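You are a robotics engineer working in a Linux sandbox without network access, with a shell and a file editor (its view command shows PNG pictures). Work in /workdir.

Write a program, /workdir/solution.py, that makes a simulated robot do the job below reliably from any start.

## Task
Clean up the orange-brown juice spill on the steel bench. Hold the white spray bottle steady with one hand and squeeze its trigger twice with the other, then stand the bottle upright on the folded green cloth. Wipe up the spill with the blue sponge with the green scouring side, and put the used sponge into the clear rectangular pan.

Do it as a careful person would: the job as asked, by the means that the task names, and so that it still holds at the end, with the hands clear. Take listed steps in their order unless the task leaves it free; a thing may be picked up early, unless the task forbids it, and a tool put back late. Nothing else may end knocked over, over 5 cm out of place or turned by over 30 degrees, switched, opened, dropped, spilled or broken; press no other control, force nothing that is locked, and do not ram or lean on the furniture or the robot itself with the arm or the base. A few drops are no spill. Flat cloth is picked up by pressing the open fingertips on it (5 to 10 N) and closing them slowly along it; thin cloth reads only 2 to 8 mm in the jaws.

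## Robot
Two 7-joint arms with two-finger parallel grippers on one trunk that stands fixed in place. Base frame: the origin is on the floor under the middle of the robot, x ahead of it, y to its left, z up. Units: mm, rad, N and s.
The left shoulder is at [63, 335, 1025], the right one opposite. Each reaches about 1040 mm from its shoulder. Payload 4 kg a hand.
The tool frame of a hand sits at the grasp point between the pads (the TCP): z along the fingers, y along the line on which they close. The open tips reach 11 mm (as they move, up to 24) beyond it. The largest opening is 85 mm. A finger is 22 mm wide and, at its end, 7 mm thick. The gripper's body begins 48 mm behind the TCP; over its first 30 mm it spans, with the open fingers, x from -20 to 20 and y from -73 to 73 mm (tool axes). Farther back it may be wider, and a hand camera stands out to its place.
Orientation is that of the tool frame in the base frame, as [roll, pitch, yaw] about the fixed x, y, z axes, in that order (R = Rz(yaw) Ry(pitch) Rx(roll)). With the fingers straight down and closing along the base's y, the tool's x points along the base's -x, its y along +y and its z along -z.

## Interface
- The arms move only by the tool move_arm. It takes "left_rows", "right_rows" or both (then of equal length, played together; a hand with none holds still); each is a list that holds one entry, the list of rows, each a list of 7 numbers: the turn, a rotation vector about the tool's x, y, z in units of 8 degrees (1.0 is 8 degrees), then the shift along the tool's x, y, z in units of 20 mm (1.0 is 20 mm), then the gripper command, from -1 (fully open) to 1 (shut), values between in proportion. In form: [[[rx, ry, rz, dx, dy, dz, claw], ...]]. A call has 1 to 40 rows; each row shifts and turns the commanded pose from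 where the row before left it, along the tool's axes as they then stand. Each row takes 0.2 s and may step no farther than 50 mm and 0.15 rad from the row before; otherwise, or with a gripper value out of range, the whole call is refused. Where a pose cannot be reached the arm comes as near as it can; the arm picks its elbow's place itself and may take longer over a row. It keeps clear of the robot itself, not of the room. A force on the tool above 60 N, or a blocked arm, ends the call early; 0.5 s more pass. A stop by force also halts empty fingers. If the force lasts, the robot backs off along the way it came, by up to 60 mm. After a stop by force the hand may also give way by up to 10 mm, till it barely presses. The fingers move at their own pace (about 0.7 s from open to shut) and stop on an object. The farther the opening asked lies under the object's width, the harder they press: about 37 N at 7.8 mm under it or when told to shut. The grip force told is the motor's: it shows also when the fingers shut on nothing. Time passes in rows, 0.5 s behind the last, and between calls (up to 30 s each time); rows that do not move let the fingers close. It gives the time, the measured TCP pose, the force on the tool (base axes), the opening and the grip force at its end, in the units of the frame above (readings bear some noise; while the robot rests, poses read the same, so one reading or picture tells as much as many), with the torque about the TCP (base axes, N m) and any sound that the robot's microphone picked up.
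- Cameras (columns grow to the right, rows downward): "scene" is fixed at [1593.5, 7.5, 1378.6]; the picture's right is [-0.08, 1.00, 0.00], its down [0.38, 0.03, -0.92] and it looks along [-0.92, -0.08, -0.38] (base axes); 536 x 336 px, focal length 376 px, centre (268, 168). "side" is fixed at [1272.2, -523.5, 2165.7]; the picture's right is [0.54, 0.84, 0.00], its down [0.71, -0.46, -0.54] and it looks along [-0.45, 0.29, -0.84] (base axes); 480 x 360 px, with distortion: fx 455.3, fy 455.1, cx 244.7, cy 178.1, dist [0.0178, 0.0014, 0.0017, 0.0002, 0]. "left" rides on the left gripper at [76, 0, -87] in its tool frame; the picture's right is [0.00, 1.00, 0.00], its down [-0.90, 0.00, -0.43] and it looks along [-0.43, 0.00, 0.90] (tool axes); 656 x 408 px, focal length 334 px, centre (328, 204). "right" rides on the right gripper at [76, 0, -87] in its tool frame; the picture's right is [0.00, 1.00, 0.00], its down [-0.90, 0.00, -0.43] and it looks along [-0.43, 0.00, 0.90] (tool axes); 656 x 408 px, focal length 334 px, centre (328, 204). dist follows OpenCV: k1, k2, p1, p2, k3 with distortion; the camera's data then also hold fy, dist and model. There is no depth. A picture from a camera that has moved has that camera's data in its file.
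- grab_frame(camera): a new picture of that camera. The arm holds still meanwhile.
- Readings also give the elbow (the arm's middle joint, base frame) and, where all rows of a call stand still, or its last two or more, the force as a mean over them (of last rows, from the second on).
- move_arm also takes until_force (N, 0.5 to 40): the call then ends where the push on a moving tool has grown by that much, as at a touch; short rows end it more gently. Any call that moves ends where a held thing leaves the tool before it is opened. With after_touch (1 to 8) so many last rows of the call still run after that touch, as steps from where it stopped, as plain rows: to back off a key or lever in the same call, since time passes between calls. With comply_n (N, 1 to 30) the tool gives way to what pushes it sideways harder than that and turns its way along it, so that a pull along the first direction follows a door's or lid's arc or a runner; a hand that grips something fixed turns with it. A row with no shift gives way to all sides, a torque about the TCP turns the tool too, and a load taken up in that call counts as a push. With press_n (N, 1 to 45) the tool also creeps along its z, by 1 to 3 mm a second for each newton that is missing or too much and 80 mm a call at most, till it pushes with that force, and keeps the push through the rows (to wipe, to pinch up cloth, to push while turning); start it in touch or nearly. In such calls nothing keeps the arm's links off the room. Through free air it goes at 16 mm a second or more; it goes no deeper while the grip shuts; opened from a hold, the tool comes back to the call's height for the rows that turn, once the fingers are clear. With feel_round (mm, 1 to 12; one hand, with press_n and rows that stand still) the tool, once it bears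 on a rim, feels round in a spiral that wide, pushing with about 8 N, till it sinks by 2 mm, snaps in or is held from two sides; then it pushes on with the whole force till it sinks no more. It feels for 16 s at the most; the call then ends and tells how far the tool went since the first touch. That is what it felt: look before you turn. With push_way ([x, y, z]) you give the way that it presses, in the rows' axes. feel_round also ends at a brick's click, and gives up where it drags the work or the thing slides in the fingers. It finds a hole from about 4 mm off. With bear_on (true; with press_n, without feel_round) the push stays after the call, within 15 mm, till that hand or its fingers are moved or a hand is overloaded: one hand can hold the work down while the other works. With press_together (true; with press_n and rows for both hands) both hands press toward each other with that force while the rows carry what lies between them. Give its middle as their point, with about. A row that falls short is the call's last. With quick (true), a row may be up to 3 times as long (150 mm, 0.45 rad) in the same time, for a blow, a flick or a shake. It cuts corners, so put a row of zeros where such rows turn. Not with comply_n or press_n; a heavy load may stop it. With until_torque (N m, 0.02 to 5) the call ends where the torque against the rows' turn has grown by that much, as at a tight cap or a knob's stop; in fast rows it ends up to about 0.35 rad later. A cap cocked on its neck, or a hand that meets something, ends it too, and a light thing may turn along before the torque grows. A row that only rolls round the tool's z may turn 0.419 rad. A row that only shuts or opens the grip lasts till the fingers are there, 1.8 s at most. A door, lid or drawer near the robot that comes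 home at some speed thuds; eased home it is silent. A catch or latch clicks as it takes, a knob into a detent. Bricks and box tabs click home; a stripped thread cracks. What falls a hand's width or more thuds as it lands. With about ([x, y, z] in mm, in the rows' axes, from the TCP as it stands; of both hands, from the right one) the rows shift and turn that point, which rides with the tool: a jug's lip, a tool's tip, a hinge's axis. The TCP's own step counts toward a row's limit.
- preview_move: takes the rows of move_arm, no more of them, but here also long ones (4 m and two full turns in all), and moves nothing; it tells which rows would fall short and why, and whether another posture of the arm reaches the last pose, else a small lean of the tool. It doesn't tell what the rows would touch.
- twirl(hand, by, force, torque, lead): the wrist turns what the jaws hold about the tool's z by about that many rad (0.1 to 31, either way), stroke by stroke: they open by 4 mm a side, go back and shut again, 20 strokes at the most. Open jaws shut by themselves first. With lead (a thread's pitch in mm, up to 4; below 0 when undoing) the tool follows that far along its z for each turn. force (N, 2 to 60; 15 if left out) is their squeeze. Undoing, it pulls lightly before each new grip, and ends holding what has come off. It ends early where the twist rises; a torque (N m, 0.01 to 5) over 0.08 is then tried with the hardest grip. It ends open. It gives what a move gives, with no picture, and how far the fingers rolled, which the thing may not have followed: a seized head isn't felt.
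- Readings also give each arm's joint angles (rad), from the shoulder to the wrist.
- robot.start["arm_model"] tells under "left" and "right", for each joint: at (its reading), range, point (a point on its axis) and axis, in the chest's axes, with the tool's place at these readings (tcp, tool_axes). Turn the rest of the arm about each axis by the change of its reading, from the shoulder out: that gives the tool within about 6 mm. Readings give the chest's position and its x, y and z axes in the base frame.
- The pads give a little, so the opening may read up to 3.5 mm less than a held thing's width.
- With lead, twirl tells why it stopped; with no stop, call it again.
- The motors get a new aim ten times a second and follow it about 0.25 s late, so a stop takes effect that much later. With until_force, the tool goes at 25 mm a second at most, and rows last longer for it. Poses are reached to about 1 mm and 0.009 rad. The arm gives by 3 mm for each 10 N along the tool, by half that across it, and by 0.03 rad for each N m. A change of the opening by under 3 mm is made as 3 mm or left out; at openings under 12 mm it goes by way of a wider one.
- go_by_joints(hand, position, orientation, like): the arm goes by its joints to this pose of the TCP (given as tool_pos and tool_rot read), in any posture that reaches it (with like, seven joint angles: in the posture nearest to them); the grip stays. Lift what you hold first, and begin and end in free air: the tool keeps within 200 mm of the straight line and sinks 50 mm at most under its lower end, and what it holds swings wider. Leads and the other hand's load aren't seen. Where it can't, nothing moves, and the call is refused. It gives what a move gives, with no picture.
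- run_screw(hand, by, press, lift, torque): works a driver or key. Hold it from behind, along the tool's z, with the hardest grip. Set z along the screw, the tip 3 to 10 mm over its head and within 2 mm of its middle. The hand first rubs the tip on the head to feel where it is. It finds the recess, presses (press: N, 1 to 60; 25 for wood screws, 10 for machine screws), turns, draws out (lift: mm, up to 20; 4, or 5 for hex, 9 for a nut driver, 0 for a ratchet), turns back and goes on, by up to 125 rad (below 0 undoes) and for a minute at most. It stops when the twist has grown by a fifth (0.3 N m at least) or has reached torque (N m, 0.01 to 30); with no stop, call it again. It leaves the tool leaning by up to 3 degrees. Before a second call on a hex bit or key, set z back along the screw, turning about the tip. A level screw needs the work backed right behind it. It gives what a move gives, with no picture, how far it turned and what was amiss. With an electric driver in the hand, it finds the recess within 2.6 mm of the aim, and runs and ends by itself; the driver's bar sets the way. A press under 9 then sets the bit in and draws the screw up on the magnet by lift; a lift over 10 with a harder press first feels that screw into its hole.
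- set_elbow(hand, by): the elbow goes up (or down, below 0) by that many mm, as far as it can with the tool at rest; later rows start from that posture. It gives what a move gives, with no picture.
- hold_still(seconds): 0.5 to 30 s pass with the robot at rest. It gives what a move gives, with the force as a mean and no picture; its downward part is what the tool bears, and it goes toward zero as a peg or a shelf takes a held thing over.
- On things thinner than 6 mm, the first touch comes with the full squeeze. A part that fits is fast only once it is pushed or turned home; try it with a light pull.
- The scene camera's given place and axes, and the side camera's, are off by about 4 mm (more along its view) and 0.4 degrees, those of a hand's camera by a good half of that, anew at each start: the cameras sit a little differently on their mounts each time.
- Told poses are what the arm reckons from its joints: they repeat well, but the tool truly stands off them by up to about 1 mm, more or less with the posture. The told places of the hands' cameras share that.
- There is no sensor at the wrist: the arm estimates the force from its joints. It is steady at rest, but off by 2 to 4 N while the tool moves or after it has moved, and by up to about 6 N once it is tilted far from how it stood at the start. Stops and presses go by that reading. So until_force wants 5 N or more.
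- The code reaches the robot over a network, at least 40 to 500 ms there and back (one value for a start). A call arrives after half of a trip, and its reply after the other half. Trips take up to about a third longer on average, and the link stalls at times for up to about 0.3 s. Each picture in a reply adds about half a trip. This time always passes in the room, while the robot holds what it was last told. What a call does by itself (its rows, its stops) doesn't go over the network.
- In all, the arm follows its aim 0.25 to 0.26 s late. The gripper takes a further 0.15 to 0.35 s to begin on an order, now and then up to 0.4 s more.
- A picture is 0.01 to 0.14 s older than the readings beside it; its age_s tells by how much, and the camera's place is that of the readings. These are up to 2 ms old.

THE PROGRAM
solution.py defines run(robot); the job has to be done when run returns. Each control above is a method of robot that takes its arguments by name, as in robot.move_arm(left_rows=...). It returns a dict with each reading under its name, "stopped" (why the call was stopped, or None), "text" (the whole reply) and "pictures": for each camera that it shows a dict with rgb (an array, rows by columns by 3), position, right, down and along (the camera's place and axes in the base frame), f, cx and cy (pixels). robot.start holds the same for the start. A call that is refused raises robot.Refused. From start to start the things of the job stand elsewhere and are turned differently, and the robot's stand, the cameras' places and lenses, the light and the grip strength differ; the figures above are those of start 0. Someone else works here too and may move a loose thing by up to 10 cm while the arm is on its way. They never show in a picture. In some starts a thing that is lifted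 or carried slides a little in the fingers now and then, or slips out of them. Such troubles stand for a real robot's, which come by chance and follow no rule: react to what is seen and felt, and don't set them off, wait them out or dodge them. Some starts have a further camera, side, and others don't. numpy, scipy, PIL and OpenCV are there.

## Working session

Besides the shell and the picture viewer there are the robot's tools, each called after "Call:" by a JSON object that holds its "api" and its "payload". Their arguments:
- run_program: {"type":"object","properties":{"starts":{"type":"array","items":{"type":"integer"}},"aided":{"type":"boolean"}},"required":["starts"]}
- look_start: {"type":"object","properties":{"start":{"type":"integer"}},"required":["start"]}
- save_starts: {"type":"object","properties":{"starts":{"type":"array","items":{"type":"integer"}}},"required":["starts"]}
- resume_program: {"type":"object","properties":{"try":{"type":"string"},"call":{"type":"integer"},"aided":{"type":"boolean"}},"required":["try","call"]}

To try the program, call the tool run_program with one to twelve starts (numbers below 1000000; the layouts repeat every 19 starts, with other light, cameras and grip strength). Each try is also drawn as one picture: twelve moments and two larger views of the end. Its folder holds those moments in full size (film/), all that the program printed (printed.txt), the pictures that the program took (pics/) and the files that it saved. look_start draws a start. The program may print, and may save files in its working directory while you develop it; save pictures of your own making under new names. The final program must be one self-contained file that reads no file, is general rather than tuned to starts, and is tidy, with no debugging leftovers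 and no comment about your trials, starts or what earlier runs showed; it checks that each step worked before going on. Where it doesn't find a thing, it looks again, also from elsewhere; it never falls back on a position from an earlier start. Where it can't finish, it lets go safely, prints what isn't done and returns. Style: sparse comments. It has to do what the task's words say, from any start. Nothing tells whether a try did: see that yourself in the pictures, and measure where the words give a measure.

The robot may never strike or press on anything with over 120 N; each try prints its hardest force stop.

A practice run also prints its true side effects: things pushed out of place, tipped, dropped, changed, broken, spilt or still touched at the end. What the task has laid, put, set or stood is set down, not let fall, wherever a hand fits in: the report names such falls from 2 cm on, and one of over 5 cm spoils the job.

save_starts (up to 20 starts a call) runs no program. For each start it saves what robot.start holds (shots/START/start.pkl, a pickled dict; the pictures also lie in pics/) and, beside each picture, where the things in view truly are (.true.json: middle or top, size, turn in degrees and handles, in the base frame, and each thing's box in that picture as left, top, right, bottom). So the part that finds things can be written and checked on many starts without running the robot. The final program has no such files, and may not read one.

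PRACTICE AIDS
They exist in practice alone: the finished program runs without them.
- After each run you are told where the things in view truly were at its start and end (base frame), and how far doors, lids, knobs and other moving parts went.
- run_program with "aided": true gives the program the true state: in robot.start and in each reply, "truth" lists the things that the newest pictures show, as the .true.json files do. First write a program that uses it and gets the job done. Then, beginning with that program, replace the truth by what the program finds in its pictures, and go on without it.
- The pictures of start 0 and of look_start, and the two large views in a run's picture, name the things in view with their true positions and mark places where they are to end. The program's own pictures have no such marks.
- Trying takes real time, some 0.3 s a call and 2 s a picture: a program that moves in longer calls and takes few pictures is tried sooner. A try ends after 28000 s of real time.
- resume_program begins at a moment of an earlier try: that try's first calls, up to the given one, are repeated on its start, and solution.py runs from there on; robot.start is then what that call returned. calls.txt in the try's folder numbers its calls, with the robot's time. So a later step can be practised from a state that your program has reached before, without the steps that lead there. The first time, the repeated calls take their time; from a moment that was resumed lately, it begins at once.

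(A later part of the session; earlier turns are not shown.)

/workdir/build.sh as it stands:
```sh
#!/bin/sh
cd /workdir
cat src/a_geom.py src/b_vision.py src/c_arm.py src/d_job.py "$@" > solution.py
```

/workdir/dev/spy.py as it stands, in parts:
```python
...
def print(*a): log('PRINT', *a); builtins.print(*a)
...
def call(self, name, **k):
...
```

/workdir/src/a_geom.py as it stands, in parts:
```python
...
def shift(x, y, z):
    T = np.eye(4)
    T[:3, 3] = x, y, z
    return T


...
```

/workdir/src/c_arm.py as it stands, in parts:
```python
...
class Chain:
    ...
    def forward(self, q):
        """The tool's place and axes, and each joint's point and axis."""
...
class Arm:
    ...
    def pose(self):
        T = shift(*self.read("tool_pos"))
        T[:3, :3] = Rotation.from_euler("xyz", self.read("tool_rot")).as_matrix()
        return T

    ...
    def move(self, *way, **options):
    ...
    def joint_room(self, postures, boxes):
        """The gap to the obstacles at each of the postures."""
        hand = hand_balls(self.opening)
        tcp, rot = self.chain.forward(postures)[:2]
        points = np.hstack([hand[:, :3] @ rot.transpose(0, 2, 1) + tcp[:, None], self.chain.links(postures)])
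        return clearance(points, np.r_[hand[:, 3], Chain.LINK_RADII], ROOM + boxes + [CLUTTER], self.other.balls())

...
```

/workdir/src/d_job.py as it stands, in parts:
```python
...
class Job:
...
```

Call:
{"api": "resume_program", "payload": {"try": "006_start13", "call": 118}}

```text
start 13: the program ran to its end; ended at 344 s after 23 calls; force stops 0; side effects: spray cleaner tipped; folded cloth was pushed out of place; sponge was laid on the spill, not wiped over it; picture: runs/009_start13/film.png
truly, at the start (base frame, mm): spray bottle middle [683.0, 76.0, 935.0], turned 161.0 degrees; spray bottle trigger middle [718.0, 64.0, 1025.0], turned to -0.0 degrees (shut 0.0, open 20.0); folded cleaning cloth middle [712.0, 431.0, 810.0], turned -9.0 degrees; sponge middle [626.0, -132.0, 816.0]; returns pan middle [663.0, -397.0, 850.0], turned 25.0 degrees
truly, at the end (base frame, mm): spray bottle middle [734.0, 423.0, 834.0], turned -25.0 degrees; spray bottle trigger middle [739.0, 520.0, 839.0], turned to -0.0 degrees (shut 0.0, open 20.0); folded cleaning cloth middle [698.0, 525.0, 810.0], turned 16.0 degrees; sponge middle [626.0, -132.0, 816.0]; returns pan middle [663.0, -397.0, 850.0], turned 25.0 degrees; deli scale tare button middle [1071.0, -410.0, 864.0], slid to -0.0 (shut 0.0, open 2.0); deli scale middle [1215.0, -350.0, 1010.0], turned -90.0 degrees; tub lid middle [925.0, -400.0, 885.0], turned -90.0 degrees; print button middle [1142.0, -103.0, 923.0], slid to -0.0 (shut 0.0, open 3.0); expired brined feta tub middle [925.0, -400.0, 843.0], turned -90.0 degrees; printer switch middle [1138.0, -27.0, 931.0], turned to -22.0 degrees (shut -22.0, open 22.0); tub lid middle [920.0, -530.0, 851.0], turned -90.0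 degrees; printer lid middle [1235.0, -65.0, 907.0], turned to -0.0 degrees (shut 0.0, open 80.0); herb feta tub middle [920.0, -530.0, 826.0], turned -90.0 degrees; label printer middle [1186.0, -65.0, 860.0], turned -90.0 degrees; cream brie wedge middle [1054.0, -631.0, 817.0], turned 85.0 degrees
truly, parts that move: spray bottle trigger turns from 0 (shut) to 20 (open) degrees: -0 at the start, -0 to -0 on the way, -0 at the end; thermometer button slides from 0 (shut) to 3 (open) mm: -0 at the start, -0 to -0 on the way, -0 at the end; sealer switch turns from -22 (shut) to 22 (open) degrees: -22 at the start, -22 to -22 on the way, -22 at the end; printer switch turns from -22 (shut) to 22 (open) degrees: -22 at the start, -22 to -22 on the way, -22 at the end; deli scale tare button slides from 0 (shut) to 2 (open) mm: -0 at the start, -0 to -0 on the way, -0 at the end; print button slides from 0 (shut) to 3 (open) mm: -0 at the start, -0 to -0 on the way, -0 at the end; printer lid turns from 0 (shut) to 80 (open) degrees: -0 at the start, -0 to -0 on the way, -0 at the end
lift 25 ok [-0. -0.  1.] [702. 177. 935.] tau [-33.09  -5.45 -11.74  -3.47   3.62] [1.2, 0.1, -8.4]
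out 1 BLOCK [-1. -0.  1.] [717. 190. 935.] tau [-34.01  -5.43 -12.21  -3.65   3.33] [-0.7, -1.1, -0.5]
elbow [472.2, -345.9, 1109.1] [-0.02  1.38 -1.02  1.07 -0.73  0.47  1.98]
out+up 0 ok [-0.  0. -2.] [702. 178. 933.] tau [-30.05 -14.65  -5.71  -2.12   2.36] [-0.1, -0.4, -0.1]
out+up 1 ok [-0.  0. -0.] [717. 190. 934.] tau [-31.26 -14.03  -6.35  -2.33   2.11] [-0.4, -1.1, -1.6]
out+up 2 ok [ 1. -0.  0.] [734. 202. 935.] tau [-32.76 -13.06  -7.17  -2.74   1.73] [-0.3, -0.8, -0.1]
out+up 3 ok [-0. -0. -1.] [749. 215. 934.] tau [-33.97 -12.2   -7.77  -2.95   1.45] [-0.9, -0.4, -1.6]
out+up 4 ok [-0.  0.  0.] [764. 228. 934.] tau [-35.43 -10.87  -8.56  -3.36   1.04] [-0.3, -0.6, -1.7]
out+up 5 ok [ 1. -0.  0.] [781. 240. 935.] tau [-36.85  -9.17  -9.38  -3.77   0.53] [-1.4, -1.0, 0.3]
out+up 6 ok [ 0. -0.  0.] [796. 252. 934.] tau [-38.4   -6.01 -10.36  -4.38  -0.27] [-0.4, -0.9, 0.3]
empty 900 ok [-1.  1. -0.] [ 899. -334. 1100.] tau [-23.92 -10.31   1.7    2.37   1.12] [-0.3, -2.6, -2.1]
empty 1000 ok [ 1. -0. -0.] [1001. -336. 1100.] tau [-28.1   -8.75   2.33   1.73   1.22] [0.8, -1.7, -1.9]
empty 1060 ok [-1.  0.  0.] [1059. -335. 1100.] tau [-30.77  -6.16   2.35   1.17   1.25] [1.0, -1.5, -0.4]
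empty 1090 ok [-0. -0.  0.] [1090. -335. 1100.] tau [-32.2   -3.24   2.16   0.63   1.58] [-1.1, -0.5, -1.9]
```

```bash
cd /workdir && grep -n -B5 -A3 'not in the hand' runs/006_start13/log.txt | cut -c1-230 | tail -11; grep -c 'let_go' runs/006_start13/log.txt; grep -E 'bottle \[' runs/006_start13/log.txt | awk '{print $1,$2,$3,$4}' | wc -l; python3 - <<'E'
import cv2,numpy as np
ims=[cv2.imread(f'/workdir/runs/009_start13/film.png')]
print(ims[0].shape)
E
cat runs/009_start13/calls.txt | tail -24 | head -8
```

```text
109-  94 t232.7 mo11 l [ 711  324 1024] F[2 1 2] w85.3 g0.0 
--
221-  183 t435.3 mo9 r [686 110 906] F[0 1 0] w85.3 g0.0 
222-    SEE refit_bottle bottle v[50, 51] q0.46 at [718.  216.5 800. ] -104 err 1.9 0.0 (0.0s)
223-  186 t439.5 mo7 r [716 204 885] F[ 0 -1  0] w85.3 g0.0 
224-  187 t442.3 mo1 r [715 204 885] F[-2  0  0] w56.5 g42.5 | bottle [718.0, 216.0, 935.0] y76.0 t0 
225-  188 t444.8 mo3 r [715 206 942] F[-1  0 -2] w47.9 g41.0 | bottle [716.0, 211.0, 935.0] y74.0 t2 stopped in row 3 (right hand): the held thing left the tool; the commanded pose is now the measured one
226:PRINT Trouble: the bottle is not in the hand.
227-> free_hands
228-  189 t446.6 mo1 r [715 206 943] F[-1  0  0] w85.3 g0.0 | bottle [712.0, 212.0, 935.0] y74.0 t0 
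229-  190 t449.8 mo11 r [ 689  102 1025] F[ 0  0 -2] w85.3 g0.1 
9
64
(1000, 1280, 3)
118 286.3 s move_arm
119 288.1 s move_arm
120 291.2 s move_arm
121 293.8 s move_arm
122 294.9 s move_arm
123 298.3 s set_elbow
124 301.6 s move_arm
125 304.0 s move_arm
```

```bash
cd /workdir && cat > dev/x1.py <<'E'

np.set_printoptions(precision=2, suppress=True, linewidth=200)
def run(robot):
    job = Job(robot); L, R = job.arms; q0 = R.joints
    def go(q, like=True):
        p, M = R.chain.forward(q[None])[:2]
        try:
            job.link.call("go_by_joints", hand='right', position=p[0].tolist(), orientation=Rotation.from_matrix(M[0]).as_euler("xyz").tolist(), **({'like': q.tolist()} if like else {})); return 'ok'
        except Trouble as e: return 'REFUSED'
    g = np.array([0.79,0.87,-0.34,1.91,-0.89,-1.54,-0.32])
    for by, op in ((0,0),(.15,0),(.3,0),(.15,.3),(.5,0)):
        q = g - [0,by,0,op,0,0,0]; tcp = R.chain.forward(np.linspace(q0,q,11))[0]
        r = go(q); print(by, op, r, tcp[-1].round(), 'dev', np.linalg.norm(tcp-np.linspace(tcp[0],tcp[-1],11),axis=1).max().round(), 'sink', (min(tcp[0,2],tcp[-1,2])-tcp[:,2].min()).round(), 'room', R.joint_room(np.linspace(q0,q,11),[]).round())
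        if r != 'ok':
            print('  half', go((q0+q)/2), 'then', go(q), R.joints)
        print('  back', go(q0), R.joints)
E
./build.sh dev/x1.py
```

```text
(no output)
```

Call:
{"api": "resume_program", "payload": {"try": "006_start1", "call": 28}}

```text
start 1: the program ran to its end; ended at 110 s after 16 calls; force stops 0; side effects: spray cleaner tipped; spray cleaner is still touched; sponge was laid on the spill, not wiped over it; picture: runs/010_start1/film.png
truly, at the start (base frame, mm): spray bottle middle [676.0, 152.0, 935.0], turned 92.0 degrees; spray bottle trigger middle [678.0, 116.0, 1025.0], turned to -0.0 degrees (shut 0.0, open 20.0); folded cleaning cloth middle [772.0, 398.0, 810.0], turned 176.0 degrees; sponge middle [659.0, -231.0, 816.0]; returns pan middle [749.0, -454.0, 850.0], turned -111.0 degrees
truly, at the end (base frame, mm): spray bottle middle [756.0, 139.0, 985.0], turned 98.0 degrees; spray bottle trigger middle [765.0, 50.0, 1022.0], turned to -0.0 degrees (shut 0.0, open 20.0); folded cleaning cloth middle [772.0, 398.0, 810.0], turned 176.0 degrees; sponge middle [659.0, -231.0, 816.0]; returns pan middle [749.0, -454.0, 850.0], turned -111.0 degrees; fresh cut alpine reserve wedge middle [982.0, 119.0, 816.0], turned 100.0 degrees; fresh cut baby swiss wedge middle [978.0, 291.0, 818.0], turned -80.0 degrees; spare price tag middle [960.0, 420.0, 801.0], turned -90.0 degrees; thermometer button middle [985.0, -57.0, 819.0], slid to -0.0 (shut 0.0, open 3.0); probe thermometer middle [985.0, -136.0, 809.0], turned -90.0 degrees; sealer switch middle [1134.0, 305.0, 866.0], turned to -22.0 degrees (shut -22.0, open 22.0); tub lid middle [975.0, -400.0, 885.0], turned -90.0 degrees; date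 stamp middle [1080.0, 420.0, 839.0], turned -90.0 degrees; spare price tag middle [960.0, 540.0, 801.0], turned -90.0 degrees; expired brined feta tub middle [975.0, -400.0, 843.0], turned -90.0 degrees
truly, parts that move: spray bottle trigger turns from 0 (shut) to 20 (open) degrees: -0 at the start, -0 to -0 on the way, -0 at the end; thermometer button slides from 0 (shut) to 3 (open) mm: -0 at the start, -0 to -0 on the way, -0 at the end; sealer switch turns from -22 (shut) to 22 (open) degrees: -22 at the start, -22 to -22 on the way, -22 at the end
0 0 ok [ 593.   62. 1020.] dev 73.0 sink 11.0 room [192. 168. 144. 122. 104.  89.  78.  68.  62.  60.  61.]
  back ok [-0.29  0.41 -0.62  1.74 -0.79 -0.02  0.71]
0.15 0 REFUSED [ 589.   57. 1118.] dev 71.0 sink 40.0 room [192. 177. 164. 153. 145. 140. 129. 120. 120. 134. 151.]
  half ok then REFUSED [ 0.25  0.56 -0.48  1.83 -0.89 -0.78  0.25]
  back ok [-0.31  0.41 -0.64  1.74 -0.78 -0.02  0.71]
0.3 0 REFUSED [ 574.   42. 1214.] dev 70.0 sink 5.0 room [192. 187. 184. 184. 175. 164. 159. 162. 171. 183. 206.]
  half ok then ok [ 0.79  0.57 -0.34  1.91 -0.89 -1.54 -0.32]
  back ok [-0.3   0.41 -0.63  1.74 -0.72 -0.01  0.65]
0.15 0.3 REFUSED [ 628.   78. 1222.] dev 81.0 sink 0.0 room [192. 193. 195. 193. 178. 165. 156. 153. 149. 143. 147.]
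  half ok then REFUSED [ 0.25  0.56 -0.48  1.68 -0.89 -0.78  0.24]
  back ok [-0.3   0.41 -0.63  1.74 -0.74 -0.02  0.67]
0.5 0 ok [ 539.    7. 1334.] dev 72.0 sink 0.0 room [192. 199. 210. 205. 202. 208. 220. 231. 241. 217. 193.]
  back ok [-0.3   0.41 -0.63  1.74 -0.75 -0.01  0.68]
```

```bash
cd /workdir && cat > dev/x1.py <<'E'

np.set_printoptions(precision=2, suppress=True, linewidth=200)
def run(robot):
    job = Job(robot); L, R = job.arms; q0 = R.joints; L.claw = 1
    def go(q):
        p, M = R.chain.forward(q[None])[:2]
        try:
            job.link.call("go_by_joints", hand='right', position=p[0].tolist(), orientation=Rotation.from_matrix(M[0]).as_euler("xyz").tolist(), like=q.tolist()); return 'ok'
        except Trouble as e: return 'REFUSED'
    g = np.array([0.79,0.87,-0.34,1.91,-0.89,-1.54,-0.32])
    def probe():
        for by, op in ((.15,0),(.3,0),(.15,.3)):
            q = g - [0,by,0,op,0,0,0]; r = go(q); print(by, op, r, go(q0) if r == 'ok' else '')
    probe()
    L.move(shift(-60, 330, 0) @ L.pose, step=15); print('left moved', L.pose[:3,3])
    probe()
    print('to base goal', go(g))
    for by in (.04, .08, .12, .16, .2, .24, .28):
        print(by, go(g - [0,by,0,0,0,0,0]), R.pose[:3,3].round(), end=' | ')
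E
./build.sh dev/x1.py
```

```text
(no output)
```

Call:
{"api": "resume_program", "payload": {"try": "006_start1", "call": 28}}

```text
start 1: the program ran to its end; ended at 84 s after 15 calls; force stops 0; side effects: spray cleaner tipped; spray cleaner is still touched; sponge was laid on the spill, not wiped over it; picture: runs/011_start1/film.png
truly, at the start (base frame, mm): spray bottle middle [676.0, 152.0, 935.0], turned 92.0 degrees; spray bottle trigger middle [678.0, 116.0, 1025.0], turned to -0.0 degrees (shut 0.0, open 20.0); folded cleaning cloth middle [772.0, 398.0, 810.0], turned 176.0 degrees; sponge middle [659.0, -231.0, 816.0]; returns pan middle [749.0, -454.0, 850.0], turned -111.0 degrees
truly, at the end (base frame, mm): spray bottle middle [696.0, 471.0, 985.0], turned 98.0 degrees; spray bottle trigger middle [705.0, 381.0, 1023.0], turned to -0.0 degrees (shut 0.0, open 20.0); folded cleaning cloth middle [772.0, 398.0, 810.0], turned 176.0 degrees; sponge middle [659.0, -231.0, 816.0]; returns pan middle [749.0, -454.0, 850.0], turned -111.0 degrees; spare price tag middle [960.0, 540.0, 801.0], turned -90.0 degrees; spare price tag middle [960.0, 420.0, 801.0], turned -90.0 degrees; fresh cut baby swiss wedge middle [978.0, 291.0, 818.0], turned -80.0 degrees; date stamp middle [1080.0, 420.0, 839.0], turned -90.0 degrees; temperature log pad middle [1090.0, 535.0, 803.0], turned -90.0 degrees
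truly, parts that move: spray bottle trigger turns from 0 (shut) to 20 (open) degrees: -0 at the start, -0 to -0 on the way, -0 at the end; thermometer button slides from 0 (shut) to 3 (open) mm: -0 at the start, -0 to -0 on the way, -0 at the end
0.15 0 REFUSED 
0.3 0 REFUSED 
0.15 0.3 REFUSED 
left moved [692.4 512.8 957.5]
0.15 0 REFUSED 
0.3 0 REFUSED 
0.15 0.3 REFUSED 
to base goal ok
0.04 ok [ 593.   62. 1047.] | 0.08 ok [ 592.   61. 1073.] | 0.12 ok [ 590.   59. 1099.] | 0.16 ok [ 588.   57. 1125.] | 0.2 ok [ 585.   54. 1150.] | 0.24 ok [ 581.   50. 1175.] | 0.28 ok [ 576.   45. 1201.] |
```

```bash
cd /workdir && cat build.sh && wc -l src/*.py dev/*.py && cat src/a_geom.py src/b_vision.py
```

```text
#!/bin/sh
cd /workdir
cat src/a_geom.py src/b_vision.py src/c_arm.py src/d_job.py "$@" > solution.py
   107 src/a_geom.py
   372 src/b_vision.py
   310 src/c_arm.py
   570 src/d_job.py
    51 dev/base.py
    18 dev/dbg.py
    23 dev/e1.py
    34 dev/e2.py
    27 dev/e3.py
    63 dev/e4.py
    95 dev/fake.py
    18 dev/kin.py
    93 dev/kin2.py
    11 dev/layouts.py
    13 dev/mont.py
    23 dev/rect.py
    81 dev/spy.py
    10 dev/summary.py
     6 dev/t.py
    24 dev/t1.py
     8 dev/tile.py
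    34 dev/vt.py
    18 dev/vv.py
    19 dev/x1.py
  2028 total
"""Spray the spill, stand the bottle on the cloth, wipe up, and put the sponge into the pan.

Lengths are in mm and angles in degrees (joint angles in rad); poses are 4 x 4 matrices in the base frame.
"""
import itertools
import math
from collections import namedtuple

import cv2
import numpy as np
from scipy import ndimage
from scipy.spatial.transform import Rotation

BENCH = 800.0
UP = np.array([0.0, 0.0, 1.0])


# ---------------------------------------------------------------- geometry

def unit(v):
    return np.asarray(v, float) / np.linalg.norm(v)


def wrap(angle):
    return (angle + 180) % 360 - 180


def shift(x, y, z):
    T = np.eye(4)
    T[:3, 3] = x, y, z
    return T


def turn(axis, angle):
    T = np.eye(4)
    i, j = (axis + 1) % 3, (axis + 2) % 3
    T[i, i] = T[j, j] = math.cos(math.radians(angle))
    T[j, i] = math.sin(math.radians(angle))
    T[i, j] = -T[j, i]
    return T


def roll(angle):
    return turn(0, angle)


def pitch(angle):
    return turn(1, angle)


def yaw(angle):
    return turn(2, angle)


def tool(x, y, z, heading, dip):
    """The tool pointing along a heading, dipped below the level, with its camera on top."""
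    return shift(x, y, z) @ yaw(heading) @ pitch(dip + 90) @ yaw(180)


def raised(T, by):
    return shift(0, 0, by) @ T


def backed(T, by):
    return T @ shift(0, 0, -by)


def apply(T, points):
    return np.asarray(points, float) @ T[:3, :3].T + T[:3, 3]


def bearing(v):
    return math.degrees(math.atan2(v[1], v[0]))


def turn_between(A, B):
    return Rotation.from_matrix(A[:3, :3].T @ B[:3, :3]).as_rotvec()


def gap(A, B):
    """Distance and angle between two poses."""
    return np.linalg.norm(A[:3, 3] - B[:3, 3]), math.degrees(np.linalg.norm(turn_between(A, B)))


def in_steps(way, step, angle):
    """The poses after way[0] along straight lines through the way."""
    poses = []
    for A, B in zip(way, way[1:]):
        distance, turned = gap(A, B)
        n = max(1, math.ceil(max(distance / step, turned / angle)))
        rotvec = turn_between(A, B)
        for t in np.arange(1, n + 1) / n:
            T = shift(*(A[:3, 3] + t * (B[:3, 3] - A[:3, 3])))
            T[:3, :3] = A[:3, :3] @ cv2.Rodrigues(t * rotvec)[0]
            poses.append(T)
    return poses


def rounded_distance(x, y, half_x, half_y, radius):
    """Signed distance to a rectangle with round corners."""
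    a, b = np.abs(x) - half_x + radius, np.abs(y) - half_y + radius
    return np.hypot(np.maximum(a, 0), np.maximum(b, 0)) + np.minimum(np.maximum(a, b), 0) - radius


def ramp(value, low, high):
    return np.clip((value - low) / (high - low), 0, 1)


# ---------------------------------------------------------------- the things

# Each thing's frame lies in the middle of its underside; the bottle's x points along its nozzle.
SPONGE = (45, 30, 32)           # half length, half width, height
CLOTH = (82, 82, 20)
PAN = (88, 81, 100)
PAN_MOUTH, PAN_FLOOR = (74, 67), (61, 54)
NOZZLE = np.array([58, 0, 261])
COLLAR = np.array([0, 0, 217])
WHITE, GREEN, LABEL, PRINT = 1, 2, 3, 4


def bottle_mesh():
    """The bottle as quadrangles, wound counter-clockwise from outside, and their colours."""
    faces, colours = [], []

    def loft(rings, colour, n=20):
        angles = np.linspace(0, 2 * math.pi, n + 1)
        rows = [np.column_stack([a * np.cos(angles), b * np.sin(angles), np.full(n + 1, z)]) for z, a, b in rings]
        for low, high in zip(rows, rows[1:]):
            for i in range(n):
                faces.append([low[i], low[i + 1], high[i + 1], high[i]])
                colours.append(colour(np.mean(faces[-1], 0)) if callable(colour) else colour)

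    def block(outline, half, colour):
        near, far = ([(x, y, z) for x, z in outline] for y in (-half, half))
        faces.extend([near, far[::-1]] + [[near[i], near[i - 1], far[i - 1], far[i]] for i in range(4)])
        colours.extend([colour] * 6)

    def label(p):
        if abs(p[0]) > 50 or not 12 < p[2] < 88:
            return WHITE
        return LABEL if p[1] > 0 or p[2] > 80 else PRINT

    loft([(z, 54, 29) for z in (0, 12, 80, 88, 106)], label, 16)
    loft([(106, 54, 29), (180, 14, 14), (208, 14, 14)], WHITE, 12)
    loft([(208, 14, 14), (208, 16.3, 16.3), (226, 16.3, 16.3), (226, 10.5, 10.5), (240, 10.5, 10.5)], GREEN, 10)
    block([(11, 240), (45, 250), (44, 270), (11, 269)], 13, WHITE)
    block([(-18, 239), (11, 240), (11, 269), (-18, 268)], 13, WHITE)
    block([(-40, 227), (-18, 239), (-18, 268), (-32, 264)], 13, WHITE)
    block([(45, 253), (58, 253), (58, 269), (45, 269)], 8, GREEN)
    block([(39, 220), (46, 220), (40, 247), (32, 245)], 7, GREEN)
    block([(39, 201), (44, 201), (46, 220), (39, 220)], 7, GREEN)
    return np.array(faces, float), np.array(colours)


BOTTLE_FACES, BOTTLE_COLOURS = bottle_mesh()
BOTTLE_MIDDLES = BOTTLE_FACES.mean(1)
BOTTLE_NORMALS = np.cross(BOTTLE_FACES[:, 2] - BOTTLE_FACES[:, 0], BOTTLE_FACES[:, 3] - BOTTLE_FACES[:, 1])


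def hand_balls(opening):
    """Balls (x, y, z, radius) in the tool frame that cover the hand, its camera and the wrist."""
    finger = [(0, opening / 2 + 4, 8, 10), (0, opening / 2 + 7, -12, 13), (0, opening / 2 + 15, -34, 18),
              (0, opening / 5 + 36, -58, 19), (0, 49, -80, 20), (58, 25, -170, 24)]
    middle = [(0, 0, -75, 30), (76, 0, -87, 24), (48, 0, -100, 16), (0, 0, -105, 42), (0, 0, -135, 42)]
    wrist = [(0, 0, z, 47) for z in (-170, -215, -260, -310)]
    return np.array(finger + [(x, -y, z, r) for x, y, z, r in finger] + middle + wrist, float)


def hand_outline(opening):
    """Points on the outer edges of the fingers and the palm, in the tool frame."""
    half = opening / 2
    edges = [[(11, half + 7, 21), (11, half + 9, -14), (10, half + 32, -28), (10, 68, -78)],
             [(20, half + 8, -24), (20, 38, -75), (28, 28, -92), (38, 0, -92), (38, 0, -140)]]
    points = np.vstack([np.linspace(a, b, 5) for edge in edges for a, b in zip(edge, edge[1:])])
    return np.vstack([points * (x, y, 1) for x in (1, -1) for y in (1, -1)])


def room_in_pan(points):
    """The least gap between the pan's wall or rim and points in its frame."""
    x, y, z = points.T
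    t = np.clip(z / PAN[2], 0, 1)
    half_x, half_y = (low + t * (high - low) for low, high in zip(PAN_FLOOR, PAN_MOUTH))
    inside = -rounded_distance(x, y, half_x, half_y, 24)
    return np.where(z > PAN[2], np.hypot(np.maximum(inside, 0), z - PAN[2]), inside).min()


def placed(T, balls):
    return np.column_stack([apply(T, balls[:, :3]), balls[:, 3]])


BOTTLE_BALLS = np.array([(x, 0, z, 33) for x in (-26, 0, 26) for z in (24, 60, 96)]
                        + [(0, 0, 140, 38), (0, 0, 190, 24), (-15, 0, 245, 28), (32, 0, 238, 36)], float)
SPONGE_BALLS = np.array([(x, y, 16, 21) for x in (-31, 0, 31) for y in (-16, 16)], float)


# ---------------------------------------------------------------- seeing

class View:
    """A hand camera's picture, with maps of how much each pixel looks like a colour.

    The map clear leaves out the black fingers; bench also leaves out what the balls in blinds hide.
    """

    def __init__(self, picture, hands, blinds):
        self.origin = np.array(picture["position"], float)
        self.axes = np.array([picture["right"], picture["down"], picture["along"]], float)
        self.f = picture["f"]
        self.centre = np.array([picture["cx"], picture["cy"]]) - 0.5
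        rgb = cv2.GaussianBlur(np.asarray(picture["rgb"], np.float32), (0, 0), 0.7)
        top, low = rgb.max(2), rgb.min(2)
        grey = (top - low < 0.25 * top) & (top > 70) & (top < 248)
        if grey.any():
            cast = np.median(rgb[grey] / rgb[grey].mean(1, keepdims=True), 0)
            rgb = rgb / (1 + (cast - 1) * (1 - ramp(low, 235, 252))[..., None])
        self.rgb = rgb
        r, g, b = rgb.transpose(2, 0, 1)
        top, low = rgb.max(2), rgb.min(2)
        self.green = ramp((g - np.maximum(r, b)) / (g + 15), 0.1, 0.3)
        self.blue = ramp((b - r) / (b + 15), 0.25, 0.42) * (g > r + 0.15 * (b - r))
        self.plain = ramp((top - low) / (top + 15), 0.3, 0.16) * ramp(top, 45, 75)
        self.warmth = (r - b) / (r + 15)
        hue = (g - b) / np.maximum(r - b, 1)
        self.amber = ramp(hue, 0.22, 0.32) * ramp(hue, 0.8, 0.68) * ramp(r, 50, 70)
        self.juice = self.amber * ramp(self.warmth, 0.13, 0.24) * ramp(self.warmth, 0.62, 0.52)
        self.log_grey = np.log(rgb.mean(2) + 20)
        fingers = self.cover(hands) & (top < 110) & (self.green + self.blue < 0.3)
        self.clear = np.float32(~ndimage.binary_dilation(fingers, iterations=2))
        self.bench = self.clear * ~self.cover(blinds)

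    def project(self, points):
        local = (np.asarray(points, float) - self.origin) @ self.axes.T
        return self.f * local[..., :2] / np.maximum(local[..., 2:], 1) + self.centre

    def cover(self, balls):
        """The mask of pixels that the balls cover."""
        mask = np.zeros(self.green.shape, np.uint8)
        directions = np.array([unit(d) for d in itertools.product((-1, 0, 1), repeat=3) if any(d)])
        for ball in balls:
            points = ball[:3] + 1.1 * ball[3] * directions
            if ((points - self.origin) @ self.axes[2]).min() > 5:
                cv2.fillConvexPoly(mask, cv2.convexHull(self.project(points).astype(np.int32)), 1)
        return mask > 0

    def sample(self, image, points):
        uv = self.project(points).astype(np.float32)
        return cv2.remap(image, uv[..., 0], uv[..., 1], cv2.INTER_LINEAR)


class Grid:
    """A level patch of points for drawing pictures to scale."""

    def __init__(self, x_range, y_range, z, step):
        self.step = step
        x, y = np.meshgrid(np.arange(*x_range, step), np.arange(*y_range, step), indexing="ij")
        self.points = np.stack([x, y, np.full(x.shape, z)], -1)

    @classmethod
    def over(cls, near, z, step, reach=200):
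        if near is None:
            return cls((400, 1150), (-900, 900), z, step)
        return cls((near[0] - reach, near[0] + reach), (near[1] - reach, near[1] + reach), z, step)

    def fuse(self, views, colour):
        """The mean of a colour map over the views that show each point, nearer ones first, and their number."""
        seen = np.array([v.sample(v.bench, self.points) for v in views])
        weights = seen * [1e6 / ((self.points - v.origin) ** 2).sum(-1) for v in views]
        values = [v.sample(np.float32(colour(v)), self.points) for v in views]
        return (weights * values).sum(0) / (weights.sum(0) + 1e-6), seen.sum(0)

    def match(self, maps, kernels, size, angles):
        """The score and pose where the kernels (a function of x and y) fit the maps best."""
        offsets = np.arange(-(size // self.step), size // self.step + 1) * self.step
        x, y = np.meshgrid(offsets, offsets, indexing="ij")
        best = (-np.inf, None)
        for angle in angles:
            c, s = math.cos(math.radians(angle)), math.sin(math.radians(angle))
            score = sum(cv2.filter2D(m.astype(np.float32), -1, k.astype(np.float32), borderType=cv2.BORDER_CONSTANT)
                        for m, k in zip(maps, kernels(c * x + s * y, c * y - s * x)))
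            peak = np.unravel_index(score.argmax(), score.shape)
            if score[peak] > best[0]:
                best = (float(score[peak]), shift(*self.points[peak][:2], BENCH) @ yaw(angle))
        return best


def coarse_to_fine(match, near, height, size):
    """Runs match(grid, angles) over the bench or around a place, then finely around its result."""
    _, pose = match(Grid.over(near, BENCH + height, 3, size + 130), np.arange(0, 180, 6))
    return match(Grid.over(pose[:2, 3], BENCH + height, 1, size + 15), bearing(pose[:3, 0]) + np.arange(-6, 6.1, 1.5))


def find_slab(views, shape, colour, near=None, lifted=0):
    """A flat oblong of one colour with another colour round it: the score (1 at best) and the pose."""
    half_x, half_y, height = shape
    size = int(math.hypot(half_x, half_y)) + 12

    def kernels(x, y):
        d = rounded_distance(x, y, half_x, half_y, 6)
        inside = ramp(d, 1, -1) * (1 + 2 * (d > -10))
        around = ramp(d, -1, 1) * (d < 10)
        return [inside / inside.sum() - around / around.sum()]

    def match(grid, angles):
        mean, seen = grid.fuse(views, colour)
        return grid.match([(mean - 0.5) * np.minimum(seen, 1)], kernels, size, angles)

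    return coarse_to_fine(match, near, lifted + height - 2, size)


def find_pan(views, near=None):
    """The pan by the faint edges of its rim: the score and the pose."""
    def edge_field(image, soft):
        a, b = np.gradient(image)
        strength = a * a + b * b + soft * soft
        return np.array([(a * a - b * b) / strength, 2 * a * b / strength])

    def kernels(x, y):
        step = math.hypot(x[1, 0] - x[0, 0], y[1, 0] - y[0, 0])
        total = 0
        for d in (rounded_distance(x, y, *PAN[:2], 35), rounded_distance(x, y, *PAN_MOUTH, 24)):
            band = np.exp(-0.5 * (d / max(1.3, 0.8 * step)) ** 2)
            total = total + edge_field(d, 1e-3) * band / band.sum() / 2
        return total

    def match(grid, angles):
        fine = Grid(grid.points[[0, -1], 0, 0] + (0, grid.step), grid.points[0, [0, -1], 1] + (0, grid.step),
                    BENCH + PAN[2], 1)
        field, seen = 0, 0
        for v in views:
            clear = cv2.erode(v.sample(v.bench, fine.points), np.ones((5, 5)))
            plain = cv2.erode(v.sample(v.plain, fine.points), np.ones((5, 5)))
            grey = cv2.GaussianBlur(v.sample(v.log_grey, fine.points), (0, 0), 0.8)
            field, seen = field + edge_field(grey, 0.006) * clear * plain, seen + clear
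        field = field / np.maximum(seen, min(len(views), 1.5))
        n, (rows, columns) = grid.step, grid.points.shape[:2]
        return grid.match([cv2.blur(f, (n, n))[::n, ::n][:rows, :columns] for f in field], kernels, 112, angles)

    return coarse_to_fine(match, near, PAN[2], 112)


def find_spill(views):
    """The points (x, y) of the flat orange-brown patch that lies by itself on the bare bench, or None."""
    grid = Grid.over(None, BENCH + 1, 2)
    juice, seen = grid.fuse(views, lambda v: v.juice)
    plain, _ = grid.fuse(views, lambda v: v.plain)
    mask = ndimage.binary_fill_holes(ndimage.binary_closing((juice > 0.4) & (seen > 0.9), iterations=2))
    labels, count = ndimage.label(ndimage.binary_opening(mask, iterations=2))
    best = (0.6, None)
    for k in range(1, count + 1):
        patch = labels == k
        area = patch.sum() * grid.step ** 2
        if 1000 < area < 25000:
            away = ndimage.distance_transform_edt(~patch) * grid.step
            score = plain[(away > 8) & (away < 24)].mean() ** 2 * juice[patch].mean() ** 0.5 * min(1, area / 2500)
            if score > best[0]:
                best = (score, grid.points[patch][:, :2])
    return best[1]


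def find_traces(views, spill):
    """The points (x, y) on and near the spill that are warmer in colour than the steel around them."""
    grid = Grid.over(spill.mean(0), BENCH + 1, 1, int(np.ptp(spill, axis=0).max() / 2) + 55)
    wet = np.zeros(grid.points.shape[:2], bool)
    wet[tuple(np.round(spill - grid.points[0, 0, :2]).astype(int).T)] = True
    region = ndimage.distance_transform_edt(~wet) < 45
    votes, seen = 0, 0
    for v in views:
        clear = v.sample(v.bench, grid.points) > 0.99
        warmth = cv2.GaussianBlur(v.sample(v.warmth, grid.points), (0, 0), 1)
        steel = np.median(warmth[clear]) if clear.any() else 0
        votes = votes + clear * (warmth > steel + 0.075) * (warmth < 0.6) * (v.sample(v.amber, grid.points) > 0.3)
        seen = seen + clear
    traces = ndimage.binary_opening(region & (votes > 0) & (2 * votes >= seen), np.ones((2, 2)))
    return grid.points[traces][:, :2], (seen[wet] > 0).mean()


Crop = namedtuple("Crop", "view low zoom gain most edges")
EDGE, SOFT, BASE, LABP = 2, 0.03, 0.2, 0.2


class BottleFit:
    """Compares drawings of the bottle near a pose with the pictures, by colours and by edges."""

    def __init__(self, views, near, scale=1.0):
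        self.crops, self.scale = [], scale
        for v in views:
            depth = (apply(near, [0, 0, 170]) - v.origin) @ v.axes[2]
            if depth < 40:
                continue
            zoom, margin = scale * depth / v.f, 40 * v.f / depth
            uv = v.project(apply(near, BOTTLE_MIDDLES))
            low = np.maximum(uv.min(0) - margin, 0)
            high = np.minimum(uv.max(0) + margin, v.clear.shape[::-1])
            if (high - low).min() * zoom < 8:
                continue
            to_crop = np.array([[zoom, 0, -zoom * low[0]], [0, zoom, -zoom * low[1]]])
            size = tuple(int(n) for n in (high - low) * zoom)
            green, plain, grey, clear = (cv2.warpAffine(m, to_crop, size) for m in (v.green, v.plain, v.log_grey, v.clear))
            none, weight = np.zeros_like(green), clear * min(1, 400 / depth)
            gain = np.array([none, 0.25 * plain - 0.23 - 0.6 * green, 2 * green - 1, 0.5 * green - LABP, 0.02 * plain])
            most = np.array([none, none + 0.02, none + 1, none + 0.22, none + 0.02])
            grey = cv2.GaussianBlur(grey, (0, 0), 1)
            slopes = [np.abs(np.diff(grey, axis=axis, append=0)) for axis in (0, 1)]
            edges = [EDGE * scale * cv2.erode(weight, np.ones((3, 3))) * (slope / (np.hypot(*slopes) + SOFT) - BASE) for slope in slopes]
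            self.crops.append(Crop(v, low, zoom, (gain * weight).reshape(5, -1), (most * weight).reshape(5, -1), edges))

    def drawings(self, pose):
        for crop in self.crops:
            rays = BOTTLE_MIDDLES - apply(np.linalg.inv(pose), crop.view.origin)
            facing = np.flatnonzero((rays * BOTTLE_NORMALS).sum(1) < 0)
            order = facing[np.argsort(-(rays[facing] ** 2).sum(1))]
            corners = np.clip((crop.view.project(apply(pose, BOTTLE_FACES[order])) - crop.low) * crop.zoom, -2000, 2000)
            canvas = np.zeros(crop.edges[0].shape, np.uint8)
            for quad, colour in zip((corners * 16).astype(np.int32), BOTTLE_COLOURS[order]):
                cv2.fillConvexPoly(canvas, quad, int(colour), cv2.LINE_8, 4)
            pixels = np.flatnonzero(canvas)
            yield crop, canvas, (canvas.ravel()[pixels], pixels)

    def score(self, pose):
        return sum(crop.gain[drawn].sum() + crop.edges[0][:-1][canvas[1:] != canvas[:-1]].sum()
                   + crop.edges[1][:, :-1][canvas[:, 1:] != canvas[:, :-1]].sum() for crop, canvas, drawn in self.drawings(pose))

    def quality(self, pose):
        """How well the colours agree, as a share of the most that the views could give."""
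        gain, most = np.sum([(0, 0)] + [(crop.gain[drawn].sum(), crop.most[drawn].sum()) for crop, _, drawn in self.drawings(pose)], 0)
        return gain / max(most, 500 * self.scale ** 2)

    def refine(self, pose, moves, steps):
        best = self.score(pose)
        for step in steps:
            for _ in range(8):
                before = best
                for move, sign in itertools.product(moves, (1, -1)):
                    trial = move(pose, sign * step)
                    score = self.score(trial)
                    if score > best:
                        best, pose = score, trial
                if best == before:
                    break
        return pose


def about_collar(motion):
    return lambda T, d: T @ shift(*COLLAR) @ motion(d) @ shift(*-COLLAR)


ON_BENCH = [lambda T, d: shift(d, 0, 0) @ T, lambda T, d: shift(0, d, 0) @ T,
            lambda T, d: shift(*apply(T, COLLAR)) @ yaw(d * (1 if T[2, 2] > 0.5 else 0.4)) @ shift(*-apply(T, COLLAR)) @ T]
IN_HAND = [lambda T, d: T @ shift(d, 0, 0), lambda T, d: T @ shift(0, 0, d),
           about_collar(lambda d: pitch(d / 2)), about_collar(yaw)]


def refit_bottle(views, pose, moves, steps=(4, 2, 1, 0.5)):
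    fit = BottleFit(views, pose)
    pose = fit.refine(pose, moves, steps)
    return fit.quality(pose), pose


def find_bottle(views, rests, near=None):
    """Tries each way of resting at the places where the views agree on something green at the collar's height."""
    found = []
    for rest in rests:
        collar = apply(rest, COLLAR)
        grid = Grid.over(near, collar[2], 4, 260)
        seen = sum(v.sample(v.clear, grid.points) for v in views)
        hint = sum(v.sample(cv2.dilate(v.green, np.ones((5, 5))), grid.points) for v in views) / np.sqrt(seen + 0.5)
        hint = ndimage.gaussian_filter(hint, 1.5) - ndimage.gaussian_filter(hint, 9)
        peaks = np.argwhere((hint == ndimage.maximum_filter(hint, 7)) & (hint > 0.05))
        for i, j in sorted(peaks, key=lambda p: -hint[tuple(p)])[:16]:
            poses = [shift(*grid.points[i, j]) @ yaw(a) @ shift(*-collar) @ rest for a in range(0, 360, 20)]
            fits = [BottleFit(views, p, 0.4) for p in (poses[:1] if rest[2, 2] > 0.5 else poses)]
            found += [(fit.score(p), p) for fit, p in zip(itertools.cycle(fits), poses)]
    best = (-np.inf, None)
    for _, pose in sorted(found, key=lambda f: -f[0])[:10]:
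        fit = BottleFit(views, pose, 0.4)
        pose = fit.refine(pose, ON_BENCH, (12, 6, 3))
        if fit.score(pose) > best[0]:
            best = (fit.score(pose), pose)
    return (0, None) if best[1] is None else refit_bottle(views, best[1], ON_BENCH)
```

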